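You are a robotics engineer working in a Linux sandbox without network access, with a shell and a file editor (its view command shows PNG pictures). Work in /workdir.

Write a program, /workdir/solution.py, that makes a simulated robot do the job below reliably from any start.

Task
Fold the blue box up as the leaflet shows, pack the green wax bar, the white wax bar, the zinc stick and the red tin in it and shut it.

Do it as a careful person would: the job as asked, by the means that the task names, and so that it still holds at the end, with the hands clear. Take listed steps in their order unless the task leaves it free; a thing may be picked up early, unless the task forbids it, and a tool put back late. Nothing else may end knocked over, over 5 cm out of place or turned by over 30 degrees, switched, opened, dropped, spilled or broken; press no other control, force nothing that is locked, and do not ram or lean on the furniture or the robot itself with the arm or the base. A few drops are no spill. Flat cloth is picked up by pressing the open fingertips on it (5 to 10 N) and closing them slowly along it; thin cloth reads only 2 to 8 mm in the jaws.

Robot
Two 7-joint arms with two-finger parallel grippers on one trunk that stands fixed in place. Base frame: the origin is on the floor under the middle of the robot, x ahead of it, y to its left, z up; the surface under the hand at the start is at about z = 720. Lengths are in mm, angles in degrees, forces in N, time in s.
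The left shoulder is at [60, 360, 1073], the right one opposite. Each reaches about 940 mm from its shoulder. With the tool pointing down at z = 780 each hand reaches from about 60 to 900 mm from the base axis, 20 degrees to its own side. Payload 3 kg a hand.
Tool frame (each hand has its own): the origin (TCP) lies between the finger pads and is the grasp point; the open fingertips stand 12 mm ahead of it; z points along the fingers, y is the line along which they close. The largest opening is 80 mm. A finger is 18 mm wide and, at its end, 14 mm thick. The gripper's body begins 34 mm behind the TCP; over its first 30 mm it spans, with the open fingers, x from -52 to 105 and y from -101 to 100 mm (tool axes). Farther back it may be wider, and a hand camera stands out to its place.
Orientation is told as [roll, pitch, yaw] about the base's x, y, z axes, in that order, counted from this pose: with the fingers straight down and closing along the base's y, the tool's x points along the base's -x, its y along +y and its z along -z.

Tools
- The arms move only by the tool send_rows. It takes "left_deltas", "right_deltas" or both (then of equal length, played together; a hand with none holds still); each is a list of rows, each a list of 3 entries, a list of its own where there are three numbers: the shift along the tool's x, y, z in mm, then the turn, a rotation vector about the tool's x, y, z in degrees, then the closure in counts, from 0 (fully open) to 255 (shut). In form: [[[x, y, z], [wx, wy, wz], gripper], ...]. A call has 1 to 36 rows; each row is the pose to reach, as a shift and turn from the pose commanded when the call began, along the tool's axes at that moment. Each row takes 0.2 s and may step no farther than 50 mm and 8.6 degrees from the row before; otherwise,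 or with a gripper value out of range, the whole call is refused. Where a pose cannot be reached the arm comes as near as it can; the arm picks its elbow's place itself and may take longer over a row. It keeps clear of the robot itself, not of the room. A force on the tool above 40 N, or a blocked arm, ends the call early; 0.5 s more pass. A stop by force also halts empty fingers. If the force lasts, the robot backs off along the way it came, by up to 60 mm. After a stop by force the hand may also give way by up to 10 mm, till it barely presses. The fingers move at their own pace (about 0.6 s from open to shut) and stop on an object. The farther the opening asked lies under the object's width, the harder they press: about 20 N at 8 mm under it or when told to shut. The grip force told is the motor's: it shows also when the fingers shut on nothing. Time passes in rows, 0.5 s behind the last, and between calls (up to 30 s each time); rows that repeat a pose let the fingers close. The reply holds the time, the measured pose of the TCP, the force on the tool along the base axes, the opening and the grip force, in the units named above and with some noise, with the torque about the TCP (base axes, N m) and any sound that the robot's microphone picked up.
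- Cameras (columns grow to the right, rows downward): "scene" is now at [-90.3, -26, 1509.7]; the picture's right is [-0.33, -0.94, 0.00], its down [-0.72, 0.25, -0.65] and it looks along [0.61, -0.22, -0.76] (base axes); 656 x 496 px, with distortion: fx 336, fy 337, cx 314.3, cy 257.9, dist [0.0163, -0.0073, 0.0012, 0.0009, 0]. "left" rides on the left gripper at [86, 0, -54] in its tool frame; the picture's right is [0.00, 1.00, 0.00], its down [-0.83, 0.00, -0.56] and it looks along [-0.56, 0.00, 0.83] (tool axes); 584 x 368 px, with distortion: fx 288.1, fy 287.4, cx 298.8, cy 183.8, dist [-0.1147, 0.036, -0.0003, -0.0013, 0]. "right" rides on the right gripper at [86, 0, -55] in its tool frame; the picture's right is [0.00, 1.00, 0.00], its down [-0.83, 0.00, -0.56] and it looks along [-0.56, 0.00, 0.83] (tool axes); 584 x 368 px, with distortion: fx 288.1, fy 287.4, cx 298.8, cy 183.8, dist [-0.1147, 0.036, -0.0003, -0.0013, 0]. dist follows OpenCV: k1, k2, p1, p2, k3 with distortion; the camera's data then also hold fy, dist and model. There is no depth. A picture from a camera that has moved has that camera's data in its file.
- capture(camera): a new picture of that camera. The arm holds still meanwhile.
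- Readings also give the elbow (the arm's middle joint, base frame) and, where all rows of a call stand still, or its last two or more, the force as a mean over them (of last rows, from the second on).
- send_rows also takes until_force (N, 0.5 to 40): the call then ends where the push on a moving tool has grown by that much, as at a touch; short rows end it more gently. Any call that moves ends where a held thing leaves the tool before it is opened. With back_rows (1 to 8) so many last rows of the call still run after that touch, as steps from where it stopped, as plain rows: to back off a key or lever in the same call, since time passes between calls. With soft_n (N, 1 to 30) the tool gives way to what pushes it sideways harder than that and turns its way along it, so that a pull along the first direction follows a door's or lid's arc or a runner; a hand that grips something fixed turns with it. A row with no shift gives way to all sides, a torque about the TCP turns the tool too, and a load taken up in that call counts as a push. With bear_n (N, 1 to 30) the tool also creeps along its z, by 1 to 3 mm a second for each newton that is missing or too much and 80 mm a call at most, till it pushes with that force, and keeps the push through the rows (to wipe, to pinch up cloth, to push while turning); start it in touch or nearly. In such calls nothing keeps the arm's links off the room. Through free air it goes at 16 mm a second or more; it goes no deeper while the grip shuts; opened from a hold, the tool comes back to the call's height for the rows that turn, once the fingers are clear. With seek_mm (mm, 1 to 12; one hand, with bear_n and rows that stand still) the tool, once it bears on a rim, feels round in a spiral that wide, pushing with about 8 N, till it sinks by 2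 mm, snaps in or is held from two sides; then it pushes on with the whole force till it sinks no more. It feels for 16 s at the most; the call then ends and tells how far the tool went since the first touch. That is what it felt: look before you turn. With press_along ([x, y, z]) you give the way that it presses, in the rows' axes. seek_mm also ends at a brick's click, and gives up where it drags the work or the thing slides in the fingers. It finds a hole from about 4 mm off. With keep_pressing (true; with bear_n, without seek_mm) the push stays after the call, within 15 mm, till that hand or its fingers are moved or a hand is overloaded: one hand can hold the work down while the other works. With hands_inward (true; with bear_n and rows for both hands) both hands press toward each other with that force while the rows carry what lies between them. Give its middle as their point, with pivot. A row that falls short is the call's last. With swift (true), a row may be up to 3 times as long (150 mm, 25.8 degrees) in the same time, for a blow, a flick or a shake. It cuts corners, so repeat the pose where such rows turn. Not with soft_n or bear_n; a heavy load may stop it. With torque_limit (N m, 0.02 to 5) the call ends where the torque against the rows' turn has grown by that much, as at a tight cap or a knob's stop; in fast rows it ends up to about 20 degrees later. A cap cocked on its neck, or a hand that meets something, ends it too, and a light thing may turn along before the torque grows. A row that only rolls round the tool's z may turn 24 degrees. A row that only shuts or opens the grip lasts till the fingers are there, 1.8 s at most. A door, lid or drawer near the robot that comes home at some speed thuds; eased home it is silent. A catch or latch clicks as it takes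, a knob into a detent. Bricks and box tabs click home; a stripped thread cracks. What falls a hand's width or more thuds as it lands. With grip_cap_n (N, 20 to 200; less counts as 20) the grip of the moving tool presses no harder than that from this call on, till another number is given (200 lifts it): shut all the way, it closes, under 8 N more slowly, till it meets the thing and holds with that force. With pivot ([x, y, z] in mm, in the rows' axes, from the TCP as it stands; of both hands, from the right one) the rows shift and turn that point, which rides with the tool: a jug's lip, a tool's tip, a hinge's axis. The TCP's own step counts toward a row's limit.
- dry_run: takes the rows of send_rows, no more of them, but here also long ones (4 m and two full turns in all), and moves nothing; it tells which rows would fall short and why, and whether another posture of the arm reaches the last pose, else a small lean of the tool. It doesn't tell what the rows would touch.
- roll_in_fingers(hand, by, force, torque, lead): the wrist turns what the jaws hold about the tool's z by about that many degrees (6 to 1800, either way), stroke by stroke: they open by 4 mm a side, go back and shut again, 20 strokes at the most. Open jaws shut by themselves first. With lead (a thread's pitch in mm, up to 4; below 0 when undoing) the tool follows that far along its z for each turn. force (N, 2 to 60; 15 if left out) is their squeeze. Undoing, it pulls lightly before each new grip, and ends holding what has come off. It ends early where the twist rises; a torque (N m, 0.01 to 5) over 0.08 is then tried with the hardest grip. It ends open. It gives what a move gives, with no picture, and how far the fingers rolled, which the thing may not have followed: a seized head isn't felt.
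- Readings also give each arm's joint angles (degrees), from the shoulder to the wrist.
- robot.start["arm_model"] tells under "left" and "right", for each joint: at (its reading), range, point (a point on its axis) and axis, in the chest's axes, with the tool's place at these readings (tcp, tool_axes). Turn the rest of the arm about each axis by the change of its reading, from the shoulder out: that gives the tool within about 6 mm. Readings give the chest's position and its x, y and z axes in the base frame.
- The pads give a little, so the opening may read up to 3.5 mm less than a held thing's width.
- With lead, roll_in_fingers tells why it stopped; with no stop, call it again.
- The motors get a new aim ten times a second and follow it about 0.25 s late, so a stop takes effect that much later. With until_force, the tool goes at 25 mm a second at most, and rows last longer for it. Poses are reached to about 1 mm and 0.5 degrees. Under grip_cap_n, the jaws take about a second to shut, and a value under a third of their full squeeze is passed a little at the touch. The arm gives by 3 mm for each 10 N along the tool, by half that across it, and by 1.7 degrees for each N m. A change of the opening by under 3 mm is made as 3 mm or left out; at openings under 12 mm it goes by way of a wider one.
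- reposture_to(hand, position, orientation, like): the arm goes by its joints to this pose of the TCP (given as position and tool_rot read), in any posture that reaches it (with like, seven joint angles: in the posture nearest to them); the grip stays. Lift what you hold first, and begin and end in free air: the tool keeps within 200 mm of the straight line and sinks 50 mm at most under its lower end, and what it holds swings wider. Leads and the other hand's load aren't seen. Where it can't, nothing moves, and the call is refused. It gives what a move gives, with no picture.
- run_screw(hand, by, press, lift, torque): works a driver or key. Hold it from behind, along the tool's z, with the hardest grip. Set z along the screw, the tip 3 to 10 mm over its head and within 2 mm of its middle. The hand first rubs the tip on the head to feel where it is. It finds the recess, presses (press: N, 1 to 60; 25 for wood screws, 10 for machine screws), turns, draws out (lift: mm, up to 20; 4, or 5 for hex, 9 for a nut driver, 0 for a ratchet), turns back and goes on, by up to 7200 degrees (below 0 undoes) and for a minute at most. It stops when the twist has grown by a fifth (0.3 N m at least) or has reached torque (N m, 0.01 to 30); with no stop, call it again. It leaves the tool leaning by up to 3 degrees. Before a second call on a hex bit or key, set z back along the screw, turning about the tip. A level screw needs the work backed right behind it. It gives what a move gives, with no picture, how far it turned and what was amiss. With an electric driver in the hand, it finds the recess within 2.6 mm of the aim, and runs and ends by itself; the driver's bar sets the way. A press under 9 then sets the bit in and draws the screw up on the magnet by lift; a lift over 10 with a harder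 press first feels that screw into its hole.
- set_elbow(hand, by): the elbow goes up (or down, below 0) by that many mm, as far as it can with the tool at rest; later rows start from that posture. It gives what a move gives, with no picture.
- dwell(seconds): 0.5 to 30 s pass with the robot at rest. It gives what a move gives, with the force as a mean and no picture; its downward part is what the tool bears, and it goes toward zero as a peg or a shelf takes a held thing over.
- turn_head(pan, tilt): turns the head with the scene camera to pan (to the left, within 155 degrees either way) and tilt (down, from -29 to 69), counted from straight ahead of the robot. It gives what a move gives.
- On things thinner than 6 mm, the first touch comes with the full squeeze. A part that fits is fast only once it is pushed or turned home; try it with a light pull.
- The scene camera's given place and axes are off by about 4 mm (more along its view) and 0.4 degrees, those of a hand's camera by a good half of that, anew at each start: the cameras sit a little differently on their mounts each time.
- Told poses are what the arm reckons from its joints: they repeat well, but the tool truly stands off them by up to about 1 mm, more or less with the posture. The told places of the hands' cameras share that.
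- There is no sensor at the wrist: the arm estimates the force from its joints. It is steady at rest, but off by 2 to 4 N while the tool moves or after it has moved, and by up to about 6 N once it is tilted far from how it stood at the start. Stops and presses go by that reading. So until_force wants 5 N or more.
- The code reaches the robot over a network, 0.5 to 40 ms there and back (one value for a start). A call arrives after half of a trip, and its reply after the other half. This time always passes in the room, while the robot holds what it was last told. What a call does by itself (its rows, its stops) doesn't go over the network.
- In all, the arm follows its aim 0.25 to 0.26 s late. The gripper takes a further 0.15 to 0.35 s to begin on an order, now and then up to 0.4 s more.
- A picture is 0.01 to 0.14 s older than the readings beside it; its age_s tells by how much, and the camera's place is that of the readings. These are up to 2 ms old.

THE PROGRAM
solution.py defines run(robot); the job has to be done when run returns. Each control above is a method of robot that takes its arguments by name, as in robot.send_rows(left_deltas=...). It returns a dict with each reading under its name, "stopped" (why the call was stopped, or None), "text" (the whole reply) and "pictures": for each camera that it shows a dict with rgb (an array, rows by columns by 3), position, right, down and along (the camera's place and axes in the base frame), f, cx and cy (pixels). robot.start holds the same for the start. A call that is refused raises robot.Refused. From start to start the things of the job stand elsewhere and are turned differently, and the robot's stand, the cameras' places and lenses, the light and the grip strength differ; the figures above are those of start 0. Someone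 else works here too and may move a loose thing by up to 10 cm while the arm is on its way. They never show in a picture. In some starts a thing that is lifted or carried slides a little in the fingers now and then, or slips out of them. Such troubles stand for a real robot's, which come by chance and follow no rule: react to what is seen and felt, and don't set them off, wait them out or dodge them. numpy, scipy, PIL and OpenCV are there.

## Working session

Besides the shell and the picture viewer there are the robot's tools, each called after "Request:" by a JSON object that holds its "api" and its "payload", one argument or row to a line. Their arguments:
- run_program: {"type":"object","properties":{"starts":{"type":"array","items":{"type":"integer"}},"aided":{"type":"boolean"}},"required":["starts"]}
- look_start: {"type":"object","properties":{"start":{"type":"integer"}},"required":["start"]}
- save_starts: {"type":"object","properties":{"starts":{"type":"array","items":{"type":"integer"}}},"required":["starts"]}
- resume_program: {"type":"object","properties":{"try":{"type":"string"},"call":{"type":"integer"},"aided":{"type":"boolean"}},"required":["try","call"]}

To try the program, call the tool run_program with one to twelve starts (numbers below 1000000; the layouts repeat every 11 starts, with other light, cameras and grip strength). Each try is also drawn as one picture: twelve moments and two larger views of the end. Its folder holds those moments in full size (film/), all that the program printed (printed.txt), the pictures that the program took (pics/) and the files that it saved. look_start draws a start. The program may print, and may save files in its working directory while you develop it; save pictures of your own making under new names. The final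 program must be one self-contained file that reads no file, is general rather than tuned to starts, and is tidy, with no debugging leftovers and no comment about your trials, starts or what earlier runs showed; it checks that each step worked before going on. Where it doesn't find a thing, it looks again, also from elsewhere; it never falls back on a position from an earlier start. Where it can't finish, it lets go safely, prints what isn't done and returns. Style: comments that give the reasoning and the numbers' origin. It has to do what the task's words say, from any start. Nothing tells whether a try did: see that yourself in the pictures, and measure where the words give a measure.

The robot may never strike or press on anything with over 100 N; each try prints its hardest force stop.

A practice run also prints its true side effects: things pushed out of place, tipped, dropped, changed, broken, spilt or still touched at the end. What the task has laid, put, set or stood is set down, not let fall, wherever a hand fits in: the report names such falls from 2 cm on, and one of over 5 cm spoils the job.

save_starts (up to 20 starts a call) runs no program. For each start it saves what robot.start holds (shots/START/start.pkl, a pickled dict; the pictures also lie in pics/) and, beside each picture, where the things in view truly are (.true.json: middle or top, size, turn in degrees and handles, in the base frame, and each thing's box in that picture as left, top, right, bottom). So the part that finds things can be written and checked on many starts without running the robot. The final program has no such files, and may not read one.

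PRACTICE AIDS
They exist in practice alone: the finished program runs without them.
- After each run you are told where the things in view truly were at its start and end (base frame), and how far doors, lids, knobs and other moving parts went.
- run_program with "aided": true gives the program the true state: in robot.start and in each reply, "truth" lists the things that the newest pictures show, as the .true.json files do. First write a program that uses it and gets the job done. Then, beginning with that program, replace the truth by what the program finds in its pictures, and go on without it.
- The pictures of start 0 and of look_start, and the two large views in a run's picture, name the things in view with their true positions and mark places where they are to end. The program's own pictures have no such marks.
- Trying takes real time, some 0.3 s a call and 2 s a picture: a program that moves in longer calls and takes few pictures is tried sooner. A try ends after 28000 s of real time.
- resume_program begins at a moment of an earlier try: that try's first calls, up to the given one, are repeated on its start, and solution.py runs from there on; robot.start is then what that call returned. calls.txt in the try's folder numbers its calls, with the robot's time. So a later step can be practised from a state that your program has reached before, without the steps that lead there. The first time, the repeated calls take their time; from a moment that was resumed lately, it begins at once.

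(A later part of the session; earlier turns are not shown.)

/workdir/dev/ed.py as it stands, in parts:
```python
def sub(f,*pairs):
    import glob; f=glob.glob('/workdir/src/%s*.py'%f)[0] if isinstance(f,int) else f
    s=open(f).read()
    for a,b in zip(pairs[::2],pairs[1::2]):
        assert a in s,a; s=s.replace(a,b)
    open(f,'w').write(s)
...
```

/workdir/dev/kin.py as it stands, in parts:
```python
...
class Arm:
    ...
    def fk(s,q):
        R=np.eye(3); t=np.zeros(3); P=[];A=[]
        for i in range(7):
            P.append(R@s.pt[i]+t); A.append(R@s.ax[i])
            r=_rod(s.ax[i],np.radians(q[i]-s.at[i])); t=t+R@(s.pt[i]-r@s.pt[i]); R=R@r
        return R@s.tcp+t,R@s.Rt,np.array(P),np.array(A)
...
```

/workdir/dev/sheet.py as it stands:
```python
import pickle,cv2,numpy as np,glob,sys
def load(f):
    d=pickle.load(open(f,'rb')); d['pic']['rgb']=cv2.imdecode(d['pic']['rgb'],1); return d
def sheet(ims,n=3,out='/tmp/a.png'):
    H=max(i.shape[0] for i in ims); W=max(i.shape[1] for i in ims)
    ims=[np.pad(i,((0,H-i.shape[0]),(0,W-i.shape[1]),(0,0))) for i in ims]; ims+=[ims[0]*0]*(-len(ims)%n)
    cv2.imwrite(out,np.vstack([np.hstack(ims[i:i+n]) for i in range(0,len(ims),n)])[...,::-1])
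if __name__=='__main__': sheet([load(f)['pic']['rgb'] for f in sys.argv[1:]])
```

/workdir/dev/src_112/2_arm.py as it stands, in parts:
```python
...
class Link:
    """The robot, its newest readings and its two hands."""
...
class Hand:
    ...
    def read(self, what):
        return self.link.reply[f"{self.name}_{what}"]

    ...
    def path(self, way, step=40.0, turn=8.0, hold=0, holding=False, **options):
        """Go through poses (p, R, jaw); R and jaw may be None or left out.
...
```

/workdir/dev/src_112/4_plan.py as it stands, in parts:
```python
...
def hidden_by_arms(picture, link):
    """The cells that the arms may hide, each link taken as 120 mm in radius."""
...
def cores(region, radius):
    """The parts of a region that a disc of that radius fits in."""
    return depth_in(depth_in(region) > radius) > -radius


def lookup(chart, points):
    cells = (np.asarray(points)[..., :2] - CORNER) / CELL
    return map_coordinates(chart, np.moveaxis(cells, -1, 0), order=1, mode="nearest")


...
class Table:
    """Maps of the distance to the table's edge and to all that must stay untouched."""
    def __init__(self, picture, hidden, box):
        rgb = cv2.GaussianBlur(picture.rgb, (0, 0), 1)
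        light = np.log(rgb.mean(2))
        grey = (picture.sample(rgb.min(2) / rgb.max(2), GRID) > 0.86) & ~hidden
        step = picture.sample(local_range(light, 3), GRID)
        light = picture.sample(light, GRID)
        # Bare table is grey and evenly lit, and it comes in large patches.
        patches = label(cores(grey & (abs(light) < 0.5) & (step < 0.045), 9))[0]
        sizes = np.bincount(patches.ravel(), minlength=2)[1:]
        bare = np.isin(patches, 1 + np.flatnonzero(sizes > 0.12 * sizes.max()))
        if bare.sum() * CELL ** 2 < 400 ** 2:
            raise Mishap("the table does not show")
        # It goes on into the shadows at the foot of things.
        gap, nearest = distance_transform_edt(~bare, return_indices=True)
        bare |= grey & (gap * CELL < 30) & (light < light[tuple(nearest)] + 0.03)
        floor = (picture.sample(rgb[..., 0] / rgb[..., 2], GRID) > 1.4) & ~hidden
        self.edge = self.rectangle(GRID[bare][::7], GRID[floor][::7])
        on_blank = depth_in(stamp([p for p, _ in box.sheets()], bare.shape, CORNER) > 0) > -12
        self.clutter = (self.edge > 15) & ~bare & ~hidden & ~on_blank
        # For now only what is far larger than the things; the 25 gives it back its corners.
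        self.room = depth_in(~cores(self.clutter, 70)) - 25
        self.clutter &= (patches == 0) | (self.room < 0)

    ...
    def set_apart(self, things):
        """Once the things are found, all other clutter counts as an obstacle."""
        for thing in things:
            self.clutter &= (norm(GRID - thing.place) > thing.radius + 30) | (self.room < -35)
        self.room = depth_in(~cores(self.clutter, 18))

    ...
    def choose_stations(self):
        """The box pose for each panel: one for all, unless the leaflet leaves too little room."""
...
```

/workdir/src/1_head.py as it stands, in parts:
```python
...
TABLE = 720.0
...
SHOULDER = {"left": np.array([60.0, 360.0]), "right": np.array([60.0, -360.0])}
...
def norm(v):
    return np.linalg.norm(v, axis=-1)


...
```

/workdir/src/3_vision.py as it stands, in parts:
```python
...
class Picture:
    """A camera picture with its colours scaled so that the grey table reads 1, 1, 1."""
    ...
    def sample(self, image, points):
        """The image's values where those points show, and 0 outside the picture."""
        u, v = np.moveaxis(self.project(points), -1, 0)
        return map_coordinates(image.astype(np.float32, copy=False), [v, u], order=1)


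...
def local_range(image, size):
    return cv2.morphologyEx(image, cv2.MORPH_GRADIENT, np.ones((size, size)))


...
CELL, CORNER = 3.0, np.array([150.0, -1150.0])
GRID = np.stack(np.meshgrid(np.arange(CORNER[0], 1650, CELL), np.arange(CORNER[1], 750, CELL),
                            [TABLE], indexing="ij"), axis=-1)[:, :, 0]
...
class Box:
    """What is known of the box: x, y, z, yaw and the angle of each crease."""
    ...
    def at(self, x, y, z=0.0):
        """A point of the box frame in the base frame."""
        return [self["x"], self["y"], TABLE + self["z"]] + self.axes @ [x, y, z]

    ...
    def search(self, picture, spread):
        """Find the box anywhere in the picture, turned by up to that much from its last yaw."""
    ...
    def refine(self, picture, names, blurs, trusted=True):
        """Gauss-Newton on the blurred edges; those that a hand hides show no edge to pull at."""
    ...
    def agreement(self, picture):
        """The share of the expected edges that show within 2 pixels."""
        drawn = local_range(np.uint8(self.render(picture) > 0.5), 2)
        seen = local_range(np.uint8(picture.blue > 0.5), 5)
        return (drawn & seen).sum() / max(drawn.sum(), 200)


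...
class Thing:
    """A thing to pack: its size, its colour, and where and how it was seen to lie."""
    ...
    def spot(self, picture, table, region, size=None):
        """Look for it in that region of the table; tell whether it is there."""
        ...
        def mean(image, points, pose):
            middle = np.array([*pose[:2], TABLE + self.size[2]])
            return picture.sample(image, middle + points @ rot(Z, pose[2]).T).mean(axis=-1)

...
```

View /workdir/runs/112_start236/pics/005_scene.png

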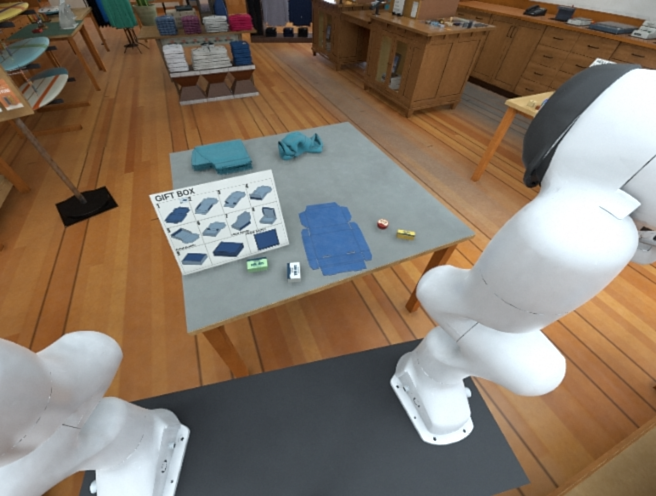

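View /workdir/runs/112_start236/pics/013_right.png

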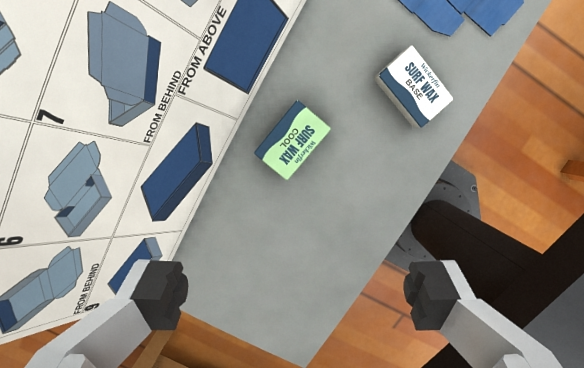

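```bash
cd /workdir && cat src/1_head.py src/2_arm.py; cat dev/t_scene.py; cat runs/112_start236/pics/005_scene.json; ls shots
```

```text
"""Fold the blue mailer box, pack four things in it and shut it.

The leaflet's way: sides up, front ears in, front wall up and rolled over until
its tabs sit in the floor's slots, back ears in, back wall up, wings and flap
folded, lid shut with wings and flap inside. The program keeps to it, except
that wings and flap are creased just before the back wall goes up, while the
table still backs the lid.

A crease keeps only about 0.6 of the angle it was bent to, so a panel that has
to stand by itself is bent to some 150 degrees. The flap is left springy on
purpose: wedged against the front wall, it is what holds the lid shut.

Units are mm, degrees, N and s. Box frame: origin on the table under the middle
of the floor, y toward the lid, z up.
"""
import re
from contextlib import suppress
from itertools import product

import cv2
import numpy as np
from scipy.ndimage import distance_transform_edt, label, map_coordinates
from scipy.optimize import minimize
from scipy.spatial import KDTree
from scipy.spatial.transform import Rotation

TABLE = 720.0
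X, Y, Z = np.eye(3)
SHOULDER = {"left": np.array([60.0, 360.0]), "right": np.array([60.0, -360.0])}
TIP, FINGER = 12.0, 14.0  # a fingertip's lead over the TCP, and its thickness
DOWN = np.diag([-1.0, 1.0, -1.0])  # the tool's axes at roll = pitch = yaw = 0
CAMERA = np.array([86.0, 0.0, -55.0])  # the hand camera, in the tool frame
GIVE = np.array([0.3, 0.3, 0.42])  # how far an arm and the card under it yield, mm per N
SET_TIME = 7.0  # a held crease takes its set with a time constant of about 3 s


class Mishap(Exception):
    """A step went wrong in a way that a new look and another go may mend."""


class OutOfReach(Mishap):
    """The arm cannot get to a pose from the posture it is in."""


class GiveUp(Exception):
    """The job cannot be finished."""


def sin(angle):
    return np.sin(np.radians(angle))


def cos(angle):
    return np.cos(np.radians(angle))


def bearing(v):
    return np.degrees(np.arctan2(v[1], v[0]))


def wrap(angle):
    return (angle + 180) % 360 - 180


def norm(v):
    return np.linalg.norm(v, axis=-1)


def rot(axis, angle):
    return cv2.Rodrigues(np.radians(angle) * np.asarray(axis, float))[0]


def upright(camera_side):
    """Tool axes with the fingers straight down and the hand camera on that side."""
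    return np.stack([camera_side, np.cross(-Z, camera_side), -Z], axis=1)


def leaning(camera_side, angle):
    """As upright, with the wrist leaning toward the camera's side by that angle."""
    return upright(camera_side) @ rot(Y, -angle)


# ---------------------------------------------------------------- the arms

class Link:
    """The robot, its newest readings and its two hands."""

    def __init__(self, robot):
        self.robot, self.reply = robot, robot.start
        self.left, self.right = Hand(self, "left"), Hand(self, "right")


class Hand:
    """One arm, driven by poses in the base frame: (p, R, jaw) is its command."""

    def __init__(self, link, name):
        self.link, self.robot, self.name = link, link.robot, name
        self.side = 1 if name == "right" else -1
        self.p, self.R = self.pose()
        self.jaw = self.read("gripper_width")
        self.zero = np.zeros(3)

    def read(self, what):
        return self.link.reply[f"{self.name}_{what}"]

    def pose(self):
        turn = Rotation.from_euler("xyz", self.read("tool_rot"), degrees=True)
        return np.array(self.read("position"), float), turn.as_matrix() @ DOWN

    def point(self, in_tool):
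        """Where a point of the tool is measured to be."""
        p, R = self.pose()
        return p + R @ in_tool

    def tare(self):
        self.zero = np.array(self.read("contact_force"), float)

    def force(self):
        return self.read("contact_force") - self.zero

    def path(self, way, step=40.0, turn=8.0, hold=0, holding=False, **options):
        """Go through poses (p, R, jaw); R and jaw may be None or left out.

        Card that gives way between the jaws also reads as a held thing leaving
        the tool, so that stop counts as a mishap only when holding is set.
        """
        poses = [(self.p, self.R, self.jaw)]
        for goal in way:
            p0, R0, _ = last = poses[-1]
            p, R, jaw = (old if new is None else new
                         for new, old in zip((*goal, None, None), last))
            swing = Rotation.from_matrix(R0.T @ R).as_rotvec(degrees=True)
            count = int(max(1, np.ceil(norm(p - p0) / step), np.ceil(norm(swing) / turn)))
            poses += [(p0 + (p - p0) * k, R0 @ rot(swing, k), jaw)
                      for k in np.arange(1, count + 1) / count]
        poses = poses[1:] + poses[-1:] * hold
        while poses:
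            batch = poses[:36]
            rows = [[(self.R.T @ (p - self.p)).tolist(),
                     Rotation.from_matrix(self.R.T @ R).as_rotvec(degrees=True).tolist(),
                     int(round(np.clip(255 * (1 - jaw / 80), 0, 255)))] for p, R, jaw in batch]
            reply = self.robot.send_rows(**{self.name + "_deltas": rows}, **options)
            self.link.reply = reply
            self.p, self.R, self.jaw = batch[-1]
            played = len(batch)
            if reply["stopped"] or "out of reach" in reply["text"]:
                self.p, self.R = self.pose()
                why = reply["stopped"]
                row = re.search(r"row (\d+).*held thing", why or "")
                if holding or not row:
                    self.jaw = self.jaw if holding else self.read("gripper_width")
                    raise Mishap(why) if why else OutOfReach(f"the {self.name} arm falls short")
                played = max(1, int(row.group(1)) - 1)
            poses = poses[played:]

    def move(self, p, R=None, jaw=None, **options):
        self.path([(p, R, jaw)], **options)

    def set_jaw(self, jaw, **options):
        """Open or shut on the spot; the first row lasts until the fingers are there."""
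        self.move(None, None, jaw, hold=2, **options)
        return self.read("gripper_width")

    def dwell(self, seconds):
        self.link.reply = self.robot.dwell(seconds=seconds)

    def press(self, force):
        """Settle on a push straight down, with no sideways load left."""
        for trial in range(4):
            lack = force * Z - self.force()
            if trial and abs(lack[2]) < 2.5 and norm(lack[:2]) < 3.5:
                break
            self.move(self.p - GIVE * lack, step=4, hold=2)

    def hold_down(self, point, camera_side, lean, jaw, force=24.0, height=110.0):
        """Pin the card to the table with the fingertips, the wrist leaning out of the way."""
        R, corner = leaning(camera_side, lean), np.array([9 * np.sign(lean), 0, TIP])
        p = point - R @ corner
        self.fly(p + 70 * Z, R, jaw, height)
        self.move(p + 8 * Z, hold=2)
        self.tare()
        self.move(p - 2 * Z, step=3, hold=2)
        self.press(force)
        if abs(self.point(corner)[2] - point[2]) > 6:
            raise Mishap(f"the {self.name} hand found no hold on the box")

    def lower_to(self, p):
        """Go down to p, or until the load touches; tell how far short of p that was."""
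        try:
            self.move(p, step=5, hold=1, holding=True, until_force=7)
        except Mishap as mishap:
            if "force on the tool changed" not in str(mishap):
                raise
        return self.pose()[0][2] - p[2]

    def rise(self, height):
        """Take off any push gently, then go straight up to that height over the table."""
        p = self.pose()[0]
        if p[2] - self.p[2] > 2:
            self.move(p + 4 * Z, step=4)
        if self.p[2] < TABLE + height - 1:
            with suppress(OutOfReach):  # the next flight finds another posture
                self.move(np.array([*self.p[:2], TABLE + height]))

    def twist(self, p, R):
        """How far that pose turns the last joint from the middle of its +-164 degrees.

        The hand is mounted 45 degrees off that middle.
        """
        Q = R @ DOWN
        yaw = bearing([Q[0, 0] + Q[1, 1], Q[1, 0] - Q[0, 1]])
        return wrap(yaw - bearing(p[:2] - SHOULDER[self.name]) - 45 * self.side)

    def fly(self, p, R, jaw=None, height=110.0):
        """Travel at that height to the spot over p, and leave the descent to the caller.

        The posture asked for swings the elbow outward, so the two wrists can
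        work close together.
        """
        self.rise(min(height, 130))
        if jaw is not None and abs(jaw - self.read("gripper_width")) > 1.5:
            self.move(None, None, jaw, grip_cap_n=200)
        top = np.array([*p[:2], max(p[2], TABLE + height)])
        swing = self.side * bearing(p[:2] - SHOULDER[self.name])
        like = [swing - 35, 25, 35, 120, -21, 35, -45 - self.side * self.twist(p, R)]
        angles = Rotation.from_matrix(R @ DOWN).as_euler("xyz", degrees=True)
        try:
            self.link.reply = self.robot.reposture_to(
                hand=self.name, position=top.tolist(), orientation=angles.tolist(), like=like)
        except self.robot.Refused:  # close to the shoulder, rows reach where this does not
            self.move(top, R)
        self.p, self.R = top, R
        if self.link.reply["stopped"]:
            self.p, self.R = self.pose()
            raise Mishap(self.link.reply["stopped"])


exec(open('/workdir/dev/t_fit.py').read())
TH=[Thing("green wax bar", (75, 48, 24), "green"),Thing("white wax bar", (75, 48, 24), "white"),Thing("zinc stick", (70, 27, 26), "yellow"),Thing("red tin", (48, 48, 22), "red")]
o={}
for f in sorted(glob.glob('/workdir/runs/067*/d*_scene*.pkl')+glob.glob('/workdir/runs/0[789]*/d*_scene*.pkl')+glob.glob('/workdir/runs/1*/d*_scene*.pkl')):
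    d=load(f); P=Picture(d['pic'])
    for th in TH:
        t=d['truth'].get(th.name)
        if t: th.spot(P,norm(GRID-t['centre'])<30); o.setdefault(th.name,[]).append((round(float(th.score),2),round(float(th.contrast),2)))
for k,v in o.items(): print(k,len(v),sorted(v)[:5],sorted(c for _,c in v)[:5])
{"position": [-88.0, -16.4, 1509.3], "right": [-0.2101, -0.9777, 0.0], "down": [-0.7481, 0.1608, -0.6438], "along": [0.6294, -0.1352, -0.7652], "f": 260.0, "cx": 314.3, "cy": 257.9, "fy": 260.7, "dist": [0.0163, -0.0073, 0.0012, 0.0009, 0], "model": "radial", "age_s": 0.034}0
1
10
100
101
102
103
104
105
106
107
108
109
110
111
112
113
114
115
116
117
118
119
2
3
4
5
6
7
8
9
```

```bash
cd /workdir && cat dev/t_fit.py | head -30; cat dev/build.py; cat dev/t_plan.py | head -60
```

```text
import sys,time,re; sys.path.insert(0,'/workdir/dev'); from sheet import *
for f in ('1_head','3_vision'): exec(open('/workdir/src/%s.py'%f).read())
src=open('/workdir/dev/dbg.py').read(); exec(src[src.index('class _D'):src.index('class Spy')])
def get(run,n):
    d=load(glob.glob('/workdir/runs/%s*/d%03d_*.pkl'%(run,n))[0]); b=Box(); b.state.update(d['state']); return d,Picture(d['pic'],d['bias']),b
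def show(d,P,b): print('a%.2f [%.1f %.1f %.1f]'%(b.agreement(P),b['x'],b['y'],wrap(b['yaw']))+_ang(b.state.get),'| true',_tr(d['truth']))
def over(d,P,b,k=2):
    im=cv2.resize(d['pic']['rgb'],None,fx=k,fy=k,interpolation=cv2.INTER_CUBIC); m=np.uint8(cv2.resize(b.render(P),None,fx=k,fy=k)>.5); im[cv2.morphologyEx(m,cv2.MORPH_GRADIENT,np.ones((2,2)))>0]=255,0,0; return im
"""build.py final | build.py [stop=N] [from=RUN:CALL] [extra=file]"""
import sys,glob,base64,py_compile,os
os.chdir('/workdir'); o=dict(a.split('=') for a in sys.argv[1:] if '=' in a)
s=''.join(open(f).read() for f in sorted(glob.glob('src/[0-9]*.py')))
if 'final' in sys.argv: s=''.join(l for l in s.splitlines(True) if not l.rstrip().endswith('# DEV'))
else:
    st=None
    if 'from' in o:
        r,c=o['from'].split(':'); d=glob.glob('runs/%s*'%r)[0]; st=[base64.b64encode(open(d+'/'+f,'rb').read()) for f in('c%03d.pkl'%int(c),'table.z')]; print(d)
    s+=open('dev/dbg.py').read()+'STOP=%s\nSTATE=%r\n'%(o.get('stop',0),st)+(open(o['extra']).read() if 'extra' in o else '')
open('solution.py','w').write(s); py_compile.compile('solution.py',doraise=True); print(len(s.splitlines()),'lines')
import sys,time; sys.path.insert(0,'dev'); from sheet import *
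for f in ('1_head','2_arm','3_vision','4_plan'): exec(open('src/%s.py'%f).read())
np.set_printoptions(suppress=True,precision=0)
from kin import Arm
mk=lambda:[Thing("green wax bar",(75,48,24),"green"),Thing("white wax bar",(75,48,24),"white"),Thing("zinc stick",(70,27,26),"yellow"),Thing("red tin",(48,48,22),"red")]
class Rb: start={}
for h,q,p in(('left',[-65.9,-26.3,-2.7,150.2,-1.5,56.2,-27.6],[200,720,1040]),('right',[-70.4,-13.5,-1.2,143.3,-0.3,50.1,-31.5],[200,-780,1010])):
    Rb.start.update({h+'_position':p,h+'_tool_rot':[0,0,0],h+'_gripper_width':80,h+'_elbow':Arm(h).fk(q)[2][3]})
ims=[]; F={}
for f in sorted(glob.glob('runs/067_*/d*_scene.pkl')+glob.glob('runs/0[789]*/d00*_scene.pkl')+glob.glob('runs/1*/d00*_scene.pkl')): F[int(f.split('start')[1].split('/')[0])%11]=f
for k,f in sorted(F.items()):
    if sys.argv[1:] and str(k) not in sys.argv[1:]: continue
    d=load(f); P=Picture(d['pic']); b=Box(); t0=time.time(); b.search(P,180); b.refine(P,['x','y','yaw'],(2,2,1,1)); th=mk()
    tb=d['truth']['blue box']['centre']; P=Picture(d['pic'],[tb[0]-b['x'],tb[1]-b['y'],0]); b.state.update(x=tb[0],y=tb[1]); T=Table(P,hidden_by_arms(P,Link(Rb)),b)
    for t in th: t.spot(P,T,T.room>0)
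    T.set_apart(th); S=T.choose_stations(); route=T.choose_route(np.array([b['x'],b['y'],b['yaw']]),S['left side'])
    im=np.uint8(np.clip(np.stack([P.sample(P.rgb[...,i],GRID) for i in range(3)],-1)*150,0,255)).copy()
    im[abs(T.edge)<4]=255,255,0; im[abs(T.room)<4]=255,0,0; im[T.clutter]//=2
    px=lambda p:np.int32((np.asarray(p)[...,:2]-CORNER)[...,::-1]/CELL)
    for r in S.values(): cv2.polylines(im,[cv2.convexHull(px(placed(BLANK,r)))],True,(0,255,255))
    for t in th:
        q=T.choose_parking(t,[o for o in th if o is not t],route,S); t.place=t.place if q is None else q; cv2.circle(im,px(t.place).tolist(),int(t.radius/3),(255,0,255))
    S2={'back wall':S['back wall']}; r2=T.choose_route(S['lid flap'],S['back wall'])
    for t in th:
        q=T.choose_parking(t,[o for o in th if o is not t],r2,S2)
        if q is not None: t.place=q; cv2.circle(im,px(t.place).tolist(),int(t.radius/3),(0,0,255))
    s='';last=None
    for n,r in S.items():
        if last is None or (r!=last).any(): s+='\n    %s'%r
        s+=' %s%.0f'%(''.join(w[0] for w in n.split()),T.lack(r,n)); last=r
    print(k,'%.1fs'%(time.time()-t0),s[4:]); ims.append(im[20:300,40:560][::-1,::-1])
sheet(ims,3)
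```

```bash
cd /workdir && cat > dev/t_236.py <<'EOF'
import sys,json,time; sys.path.insert(0,'dev'); from sheet import *
from PIL import Image
for f in ('1_head','2_arm','3_vision','4_plan'): exec(open('src/%s.py'%f).read())
np.set_printoptions(suppress=True,precision=0)
from kin import Arm
mk=lambda:[Thing("green wax bar",(75,48,24),"green"),Thing("white wax bar",(75,48,24),"white"),Thing("zinc stick",(70,27,26),"yellow"),Thing("red tin",(48,48,22),"red")]
class Rb: start={}
for h,q,p in(('left',[-65.9,-26.3,-2.7,150.2,-1.5,56.2,-27.6],[200,720,1040]),('right',[-70.4,-13.5,-1.2,143.3,-0.3,50.1,-31.5],[200,-780,1010])):
    Rb.start.update({h+'_position':p,h+'_tool_rot':[0,0,0],h+'_gripper_width':80,h+'_elbow':Arm(h).fk(q)[2][3]})
def pic(f):
    d=json.load(open(f[:-4]+'.json')); d['rgb']=np.array(Image.open(f).convert('RGB')); return d
px=lambda p:np.int32((np.asarray(p)[...,:2]-CORNER)[...,::-1]/CELL)
if __name__=='__main__':
  ims=[]
  for run in sys.argv[1:]:
    f=sorted(glob.glob('runs/%s/pics/*_scene.png'%run))[1]
    P=Picture(pic(f)); b=Box(); b.search(P,180); b.refine(P,['x','y','yaw'],(2,2,1,1)); th=mk()
    T=Table(P,hidden_by_arms(P,Link(Rb)),b)
    for t in th: print(t.name,t.spot(P,T,T.room>0),t.place,'%.2f'%t.score,lookup(T.room,[t.place]) if t.place is not None else None)
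    for k in range(2):
        im=np.uint8(np.clip(np.stack([P.sample(P.rgb[...,i],GRID) for i in range(3)],-1)*150,0,255)).copy()
        im[abs(T.edge)<4]=255,255,0; im[abs(T.room)<4]=255,0,0; im[T.clutter]//=2
        ims.append(cv2.resize(im[60:300,200:520][::-1,::-1],None,fx=2,fy=2))
        if k==0:
            T.set_apart([t for t in th if t.place is not None]); print([lookup(T.room,[t.place]) for t in th if t.place is not None])
  sheet(ims,2)
EOF
python3 dev/t_236.py 112_start236; grep -n "def sheet" -A8 dev/sheet.py
```

```text
green wax bar True [561.  65. 720.] 0.97 [8.]
white wax bar True [507. -70. 720.] 0.60 [117.]
zinc stick True [ 591. -553.  720.] 0.67 [467.]
red tin True [ 669. -478.  720.] 0.40 [381.]
[array([45.]), array([141.]), array([488.]), array([408.])]
4:def sheet(ims,n=3,out='/tmp/a.png'):
5-    H=max(i.shape[0] for i in ims); W=max(i.shape[1] for i in ims)
6-    ims=[np.pad(i,((0,H-i.shape[0]),(0,W-i.shape[1]),(0,0))) for i in ims]; ims+=[ims[0]*0]*(-len(ims)%n)
7-    cv2.imwrite(out,np.vstack([np.hstack(ims[i:i+n]) for i in range(0,len(ims),n)])[...,::-1])
8-if __name__=='__main__': sheet([load(f)['pic']['rgb'] for f in sys.argv[1:]])
```

View /tmp/a.png

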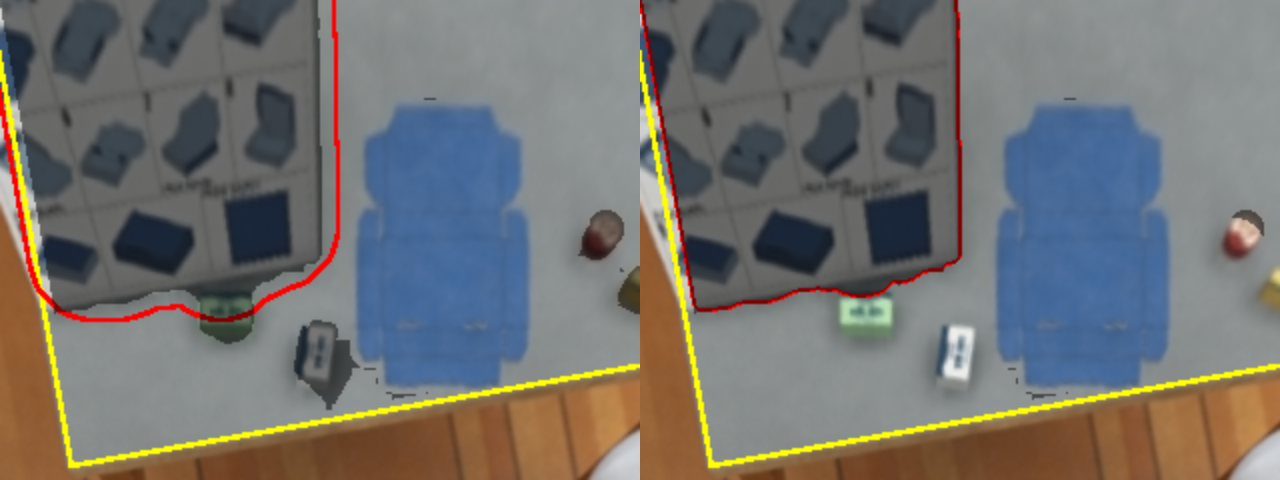

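```bash
cd /workdir && cat > /tmp/t.py <<'EOF'
import sys; sys.argv=['x']; __name__='x'
exec(open('dev/t_236.py').read())
run='runs/112_start236/pics/'
data=pic(run+'005_scene.png')
P=Picture(data); b=Box(); b.search(P,180); b.refine(P,['x','y','yaw'],(2,2,1,1)); th=mk()
hid=hidden_by_arms(P,Link(Rb))
T=Table(P,hid,b)
for t in th: t.spot(P,T,T.room>0)
fh=b.at(0,50); seen=[]
for n in ('008','010'):
    Q=Picture(pic(run+n+'_right.png')); b.refine(Q,["x","y","z","yaw"],(6,5,4,3,2,1,1,1)); seen.append(b.at(0,50)); print(b.agreement(Q)); b.state['z']=0
true=np.array([*np.mean(seen,axis=0)[:2],TABLE]); b.state['x']+=true[0]-seen[1][0]; b.state['y']+=true[1]-seen[1][1]
err=b.at(0,50)-fh; print('err',err)
T=Table(Picture(data,err),hid,b)
print([ (t.place,lookup(T.room,[t.place])) for t in th])
T.set_apart(th)
print([ lookup(T.room,[t.place]) for t in th], lookup(T.edge,[th[0].place]))
Q=Picture(pic(run+'013_right.png'))
g=th[0]; print(g.spot(Q,T,(T.room>10)&(norm(GRID-g.place)<150)),g.score,g.place)
for n in ('015_scene','017_scene','019_right','022_right','024_right','026_right'):
    Q=Picture(pic(run+n+'.png')); print(n,g.spot(Q,T,(T.room>10)),g.score,g.place)
EOF
python3 /tmp/t.py
```

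```text
0.9134615384615384
0.9123741859088218
err [ 1. -2.  0.]
[(array([561.,  65., 720.]), array([739.])), (array([507., -70., 720.]), array([764.])), (array([ 591., -553.,  720.]), array([757.])), (array([ 669., -478.,  720.]), array([659.]))]
[array([469.]), array([510.]), array([650.]), array([542.])] [-162.]
False 0.0 [561.  65. 720.]
015_scene False 0.0003221891 [561.  65. 720.]
017_scene False 0.002838446 [561.  65. 720.]
019_right False 0.0021788753 [561.  65. 720.]
022_right False 0.0003177445 [561.  65. 720.]
024_right False 0.0 [561.  65. 720.]
026_right False 0.0 [561.  65. 720.]
```

```bash
cd /workdir && cat > /tmp/t.py <<'EOF'
import sys; sys.argv=['x']; __name__='x'
exec(open('dev/t_236.py').read())
run='runs/112_start236/pics/'
data=pic(run+'005_scene.png')
P=Picture(data); b=Box(); b.search(P,180); b.refine(P,['x','y','yaw'],(2,2,1,1)); th=mk()
hid=hidden_by_arms(P,Link(Rb)); ims=[]
for err in ([0,0,0],[1,-2,0]):
    picture=Picture(data,np.array(err,float)); hidden=hid
    rgb = cv2.GaussianBlur(picture.rgb, (0, 0), 1)
    light = np.log(rgb.mean(2))
    grey = (picture.sample(rgb.min(2) / rgb.max(2), GRID) > 0.86) & ~hidden
    step = picture.sample(local_range(light, 3), GRID)
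    light = picture.sample(light, GRID)
    patches = label(cores(grey & (abs(light) < 0.5) & (step < 0.045), 9))[0]
    sizes = np.bincount(patches.ravel(), minlength=2)[1:]
    print(np.sort(sizes)[::-1][:8]*9/100, np.sort(sizes)[::-1][:4]/sizes.max()*100)
    T=Table(picture,hid,b)
    im=np.uint8(np.clip(np.stack([P.sample(P.rgb[...,i],GRID) for i in range(3)],-1)*150,0,255)).copy()
    col=np.random.RandomState(1).randint(0,255,(patches.max()+1,3)); im[patches>0]=im[patches>0]//2+col[patches[patches>0]]//2
    im[abs(T.edge)<4]=255,255,0
    ims.append(im[::-1,::-1])
sheet(ims,2)
EOF
python3 /tmp/t.py
```

```text
[6093.  308.  297.   46.   37.   33.   31.   22.] [100.   5.   5.   1.]
[5468.  621.  310.  298.   47.   40.   38.   31.] [100.  11.   6.   5.]
```

View /tmp/a.png

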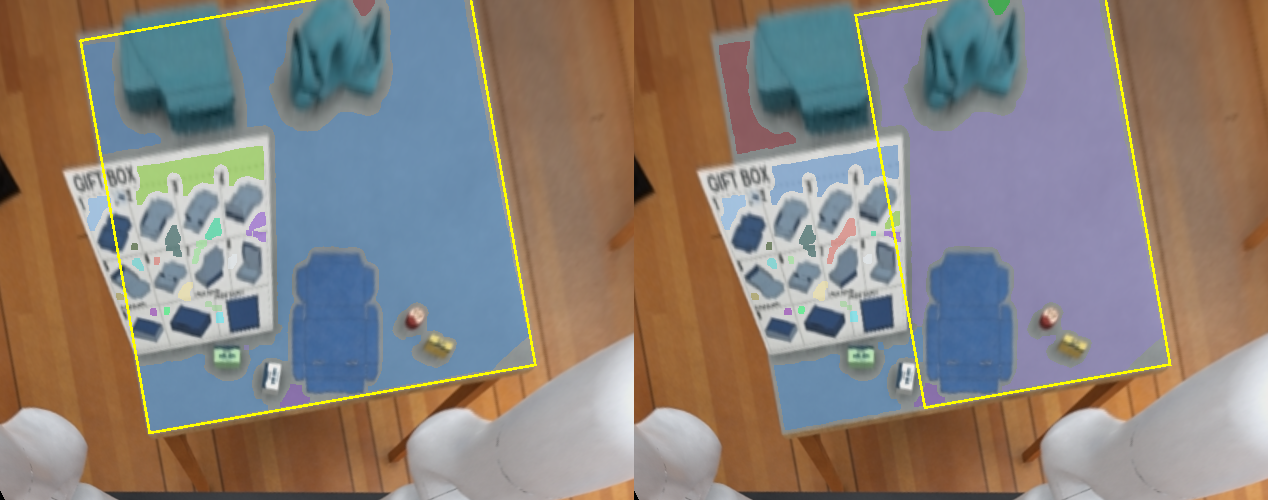

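```bash
cd /workdir && cat > dev/t_patch.py <<'EOF'
import sys; sys.argv=['x']; __name__='x'
exec(open('dev/t_236.py').read())
import os,pickle
F={}
for r in sorted(glob.glob('runs/*')):
    fs=sorted(glob.glob(r+'/pics/*_scene.png'))
    n=int(r.split('/')[1][:3]); s=int(r.split('start')[1])
    if len(fs)>1 and n>=67 and int(os.path.basename(fs[1])[:3])<9: F[s]=fs[1]
print(len(F),sorted(F))
pickle.dump(F,open('dev/scenes.pkl','wb'))
for s,f in sorted(F.items(),key=lambda a:(a[0]%11,a[0])):
    picture=P=Picture(pic(f)); b=Box(); b.search(P,180); b.refine(P,['x','y','yaw'],(2,2,1,1))
    hidden=hidden_by_arms(P,Link(Rb))
    rgb = cv2.GaussianBlur(picture.rgb, (0, 0), 1)
    light = np.log(rgb.mean(2))
    grey = (picture.sample(rgb.min(2) / rgb.max(2), GRID) > 0.86) & ~hidden
    step = picture.sample(local_range(light, 3), GRID)
    light = picture.sample(light, GRID); rb=picture.sample(rgb[...,0]/rgb[...,2],GRID)
    patches = label(cores(grey & (abs(light) < 0.5) & (step < 0.045), 9))[0]
    sizes = np.bincount(patches.ravel(), minlength=2)[1:]
    m=sizes.argmax()+1; gap,near=distance_transform_edt(patches!=m,return_indices=True)
    o=''
    for k in np.argsort(-sizes)[1:]:
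        if sizes[k]*9<8000: break
        M=patches==k+1; c=GRID[M].mean(0)
        o+=' | %d l%+.2f rb%+.2f g%d (%d,%d)'%(sizes[k]*.09,np.median(light[M])-np.median(light[patches==m]),np.median(rb[M])-np.median(rb[patches==m]),gap[M].min()*3,c[0],c[1])
    print(s%11,s,int(sizes.max()*.09),o)
EOF
python3 dev/t_patch.py
```

```text
28 [0, 1, 2, 3, 4, 5, 6, 7, 9, 10, 199, 200, 205, 206, 207, 208, 220, 222, 223, 224, 225, 229, 232, 236, 237, 238, 239, 241]
0 0 6597  | 393 l+0.28 rb+0.05 g31 (1411,-63) | 139 l-0.14 rb+0.02 g399 (1524,176)
0 220 6445  | 413 l+0.35 rb+0.03 g30 (1417,-59) | 193 l-0.05 rb+0.00 g6 (462,-468) | 134 l-0.15 rb+0.02 g399 (1532,173)
1 1 5474  | 413 l-0.05 rb+0.00 g57 (1458,-314) | 373 l+0.29 rb+0.06 g24 (1198,-97) | 201 l-0.10 rb+0.01 g468 (1442,171)
1 199 5454  | 402 l-0.11 rb+0.00 g75 (1473,-293) | 367 l+0.24 rb+0.05 g27 (1214,-81) | 206 l-0.17 rb+0.01 g483 (1462,192)
1 232 5678  | 413 l-0.08 rb+0.01 g66 (1501,-304) | 396 l+0.37 rb+0.04 g27 (1234,-83) | 216 l-0.10 rb+0.02 g483 (1491,190)
2 2 5424  | 2174 l-0.08 rb+0.01 g21 (704,242) | 465 l+0.28 rb+0.06 g229 (1475,123) | 315 l+0.28 rb+0.06 g34 (1208,124) | 143 l+0.28 rb+0.06 g147 (964,127)
2 200 5255  | 2128 l-0.23 rb+0.01 g24 (707,240) | 433 l+0.29 rb+0.03 g237 (1486,114)
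2 222 5051  | 2009 l-0.14 rb+0.01 g24 (684,246) | 350 l+0.33 rb+0.04 g195 (1445,126)
3 3 6126  | 407 l-0.06 rb+0.01 g87 (1485,-188) | 385 l+0.26 rb+0.04 g26 (1219,7) | 210 l-0.11 rb+0.01 g468 (1405,297)
3 223 5162  | 807 l-0.14 rb+0.01 g15 (496,98) | 375 l-0.10 rb+0.01 g108 (1504,-168) | 331 l+0.31 rb+0.03 g35 (1235,17) | 199 l-0.14 rb+0.02 g474 (1422,318)
4 4 5201  | 375 l+0.36 rb+0.04 g105 (1316,-292) | 210 l-0.07 rb+0.01 g141 (1488,-470) | 149 l-0.10 rb+0.01 g303 (1495,39)
4 224 5023  | 332 l+0.42 rb+0.04 g114 (1310,-301) | 179 l-0.06 rb+0.01 g143 (1479,-478) | 135 l-0.08 rb+0.01 g333 (1487,30)
5 5 6224  | 346 l+0.26 rb-0.00 g30 (1134,141) | 320 l-0.17 rb+0.01 g248 (1335,408)
5 225 6203  | 355 l+0.31 rb+0.02 g30 (1140,153) | 318 l-0.16 rb+0.01 g255 (1344,414)
5 236 6092  | 308 l+0.39 rb+0.04 g36 (1136,147) | 296 l-0.08 rb+0.01 g263 (1338,418)
6 6 6803  | 407 l+0.32 rb+0.01 g83 (1462,116) | 142 l-0.10 rb+0.01 g54 (1557,-140)
6 237 7039  | 420 l+0.28 rb+0.03 g36 (1487,113)
7 7 7120  | 323 l+0.21 rb+0.05 g112 (1477,52)
7 205 7274  | 419 l+0.29 rb+0.00 g93 (1474,68)
7 238 7161  | 371 l+0.23 rb+0.06 g87 (1432,42) | 83 l-0.07 rb+0.01 g129 (1562,-26)
8 206 6451  | 351 l+0.19 rb+0.05 g44 (1315,96) | 245 l-0.10 rb+0.01 g156 (1518,-89) | 94 l-0.20 rb+0.01 g518 (1429,406)
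8 239 6441  | 357 l+0.31 rb+0.01 g36 (1290,115) | 239 l-0.10 rb+0.01 g150 (1502,-67) | 99 l-0.15 rb+0.01 g497 (1401,420)
9 9 4166  | 1295 l-0.22 rb+0.02 g76 (474,-25) | 378 l-0.11 rb+0.01 g144 (1421,-305) | 335 l+0.16 rb+0.06 g27 (1213,-158) | 96 l-0.17 rb+0.02 g569 (1425,183)
9 207 4002  | 1296 l-0.17 rb+0.01 g76 (473,-26) | 373 l-0.07 rb+0.00 g150 (1413,-307) | 344 l+0.16 rb+0.06 g24 (1204,-158) | 101 l-0.14 rb+0.01 g563 (1417,179)
9 229 4350  | 1380 l-0.16 rb+0.00 g60 (478,-14) | 390 l-0.08 rb+0.00 g141 (1430,-295) | 257 l+0.22 rb+0.05 g24 (1236,-176) | 110 l-0.16 rb+0.01 g574 (1440,198)
10 10 5121  | 1774 l-0.15 rb+0.01 g129 (758,196) | 383 l+0.29 rb-0.01 g180 (1510,-11) | 123 l+0.27 rb+0.01 g276 (1221,136)
10 208 5137  | 1747 l-0.13 rb+0.01 g136 (765,186) | 359 l+0.31 rb+0.03 g186 (1511,-30)
10 241 5077  | 1677 l-0.11 rb+0.00 g136 (752,193) | 316 l+0.33 rb+0.05 g186 (1497,-17)
```

```bash
cd /workdir && cat dev/ed.py && python3 - <<'EOF'
exec(open('dev/ed.py').read())
sub(4,'''        # Bare table is grey and evenly lit, and it comes in large patches.
        patches = label(cores(grey & (abs(light) < 0.5) & (step < 0.045), 9))[0]
        sizes = np.bincount(patches.ravel(), minlength=2)[1:]
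        bare = np.isin(patches, 1 + np.flatnonzero(sizes > 0.12 * sizes.max()))
''','''        # Bare table is grey and evenly lit, and it comes in large patches. Blank and leaflet cut
        # off smaller ones; those that are the leaflet's own paper are 0.16 to 0.4 lighter.
        patches = label(cores(grey & (abs(light) < 0.5) & (step < 0.045), 9))[0]
        sizes = np.bincount(patches.ravel(), minlength=2)[1:]
        shades = np.bincount(patches.ravel(), light.ravel(), 2)[1:] / np.maximum(sizes, 1)
        cut_off = (sizes * CELL ** 2 > 100 ** 2) & (shades < shades[sizes.argmax()] + 0.07)
        bare = np.isin(patches, 1 + np.flatnonzero(cut_off | (sizes > 0.2 * sizes.max())))
''')
EOF
cat > dev/t_jit.py <<'EOF'
import sys; A=sys.argv[1:]; sys.argv=['x']; __name__='x'
exec(open('dev/t_236.py').read())
import pickle
from multiprocessing import Pool
cv2.setNumThreads(1)
F=pickle.load(open('dev/scenes.pkl','rb'))
def one(a):
    s,f=a; data=pic(f); P=Picture(data); b=Box(); b.search(P,180); b.refine(P,['x','y','yaw'],(2,2,1,1))
    hid=hidden_by_arms(P,Link(Rb)); th=mk(); T=Table(P,hid,b)
    found=[t.spot(P,T,T.room>0) for t in th]; r0=[int(lookup(T.room,[t.place])[0]) for t in th if t.place is not None]
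    th=[t for t in th if t.place is not None]
    rs=np.random.RandomState(s); E=[];Rm=[];S=[]; x,y=b['x'],b['y']
    zone=(norm(GRID[...,:2]-SHOULDER['right'])<850)&(T.edge>0)
    for k in range(6):
        e=np.array([*rs.uniform(-3,3,2),0]); b.state.update(x=x+e[0],y=y+e[1])
        U=Table(Picture(data,e),hid,b); U.set_apart(th); E.append(np.clip(U.edge[zone],-50,150)); Rm.append(np.clip(U.room[zone],0,150)); S.append(np.array(list(U.choose_stations().values())))
    im=np.uint8(np.clip(np.stack([P.sample(P.rgb[...,i],GRID) for i in range(3)],-1)*150,0,255)).copy()
    im[abs(U.edge)<4]=255,255,0; im[abs(U.room)<4]=255,0,0; im[U.clutter]//=2
    return '%d %d %s room0 %s d_edge %.0f d_room %.0f d_station %s %s'%(s%11,s,all(found),min(r0),np.ptp(E,axis=0).max(),np.ptp(Rm,axis=0).max(),np.ptp(S,axis=0).max(0),S[0][0]),im[20:400,40:600][::-1,::-1]
import __main__; __main__.one=one; one.__module__='__main__'
with Pool(6) as p: R=p.map(one,sorted(F.items(),key=lambda a:(a[0]%11,a[0])))
for r,_ in R: print(r)
sheet([cv2.resize(i,None,fx=.55,fy=.55,interpolation=cv2.INTER_AREA) for _,i in R],6)
EOF
nproc; time python3 dev/t_jit.py
```

```text
def sub(f,*pairs):
    import glob; f=glob.glob('/workdir/src/%s*.py'%f)[0] if isinstance(f,int) else f
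    s=open(f).read()
    for a,b in zip(pairs[::2],pairs[1::2]):
        assert a in s,a; s=s.replace(a,b)
    open(f,'w').write(s)
def span(f,a,b,new):
    import glob; f=glob.glob('/workdir/src/%s*.py'%f)[0] if isinstance(f,int) else f
    s=open(f).read(); i=s.index(a); j=s.index(b,i) if b else len(s); open(f,'w').write(s[:i]+new+s[j:])
2
0 0 True room0 251 d_edge 4 d_room 6 d_station [ 5. 10.  3.] [ 540. -200.  194.]
0 220 True room0 253 d_edge 5 d_room 6 d_station [0. 0. 0.] [ 545. -210.  191.]
1 1 True room0 130 d_edge 6 d_room 6 d_station [ 5. 60.  3.] [ 510. -240.  182.]
1 199 True room0 129 d_edge 8 d_room 7 d_station [10. 10.  3.] [ 520. -240.  185.]
1 232 True room0 133 d_edge 3 d_room 6 d_station [10. 30.  6.] [ 520. -230.  179.]
2 2 True room0 247 d_edge 9 d_room 6 d_station [0. 0. 0.] [ 540. -200.  194.]
2 200 True room0 247 d_edge 6 d_room 31 d_station [0. 0. 0.] [ 540. -200.  194.]
2 222 True room0 239 d_edge 9 d_room 7 d_station [0. 0. 0.] [ 540. -200.  194.]
3 3 True room0 47 d_edge 6 d_room 7 d_station [15. 20.  6.] [ 530. -230.  194.]
3 223 True room0 38 d_edge 5 d_room 7 d_station [10. 30.  6.] [ 540. -220.  194.]
4 4 True room0 119 d_edge 5 d_room 6 d_station [35. 70.  9.] [ 485. -260.  191.]
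4 224 True room0 120 d_edge 9 d_room 6 d_station [50. 90.  9.] [ 475. -180.  182.]
5 5 True room0 29 d_edge 4 d_room 6 d_station [10. 10.  3.] [ 560. -220.  188.]
5 225 True room0 29 d_edge 4 d_room 9 d_station [0. 0. 0.] [ 560. -220.  188.]
5 236 True room0 8 d_edge 5 d_room 23 d_station [10.  0.  3.] [ 560. -220.  188.]
6 6 True room0 200 d_edge 5 d_room 6 d_station [ 0. 10.  0.] [ 570. -180.  188.]
6 237 True room0 203 d_edge 5 d_room 6 d_station [ 5. 10.  0.] [ 575. -180.  188.]
7 7 True room0 203 d_edge 5 d_room 6 d_station [ 5. 10.  0.] [ 555. -210.  194.]
7 205 True room0 212 d_edge 5 d_room 7 d_station [ 5. 10.  0.] [ 565. -190.  194.]
7 238 True room0 209 d_edge 6 d_room 8 d_station [10. 10.  0.] [ 545. -200.  194.]
8 206 True room0 112 d_edge 12 d_room 7 d_station [0. 0. 0.] [ 540. -200.  194.]
8 239 True room0 116 d_edge 4 d_room 6 d_station [0. 0. 0.] [ 540. -200.  194.]
9 9 True room0 95 d_edge 11 d_room 6 d_station [5. 0. 0.] [ 465. -260.  179.]
9 207 True room0 95 d_edge 11 d_room 8 d_station [5. 0. 0.] [ 465. -260.  179.]
9 229 True room0 101 d_edge 4 d_room 6 d_station [ 5. 10.  0.] [ 470. -240.  176.]
10 10 True room0 175 d_edge 10 d_room 7 d_station [ 0. 10.  0.] [ 555. -200.  191.]
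10 208 True room0 172 d_edge 11 d_room 8 d_station [5. 0. 0.] [ 555. -200.  191.]
10 241 True room0 173 d_edge 5 d_room 8 d_station [ 5. 10.  0.] [ 555. -210.  191.]
real	1m38.789s
user	3m8.586s
sys	0m6.157s
```

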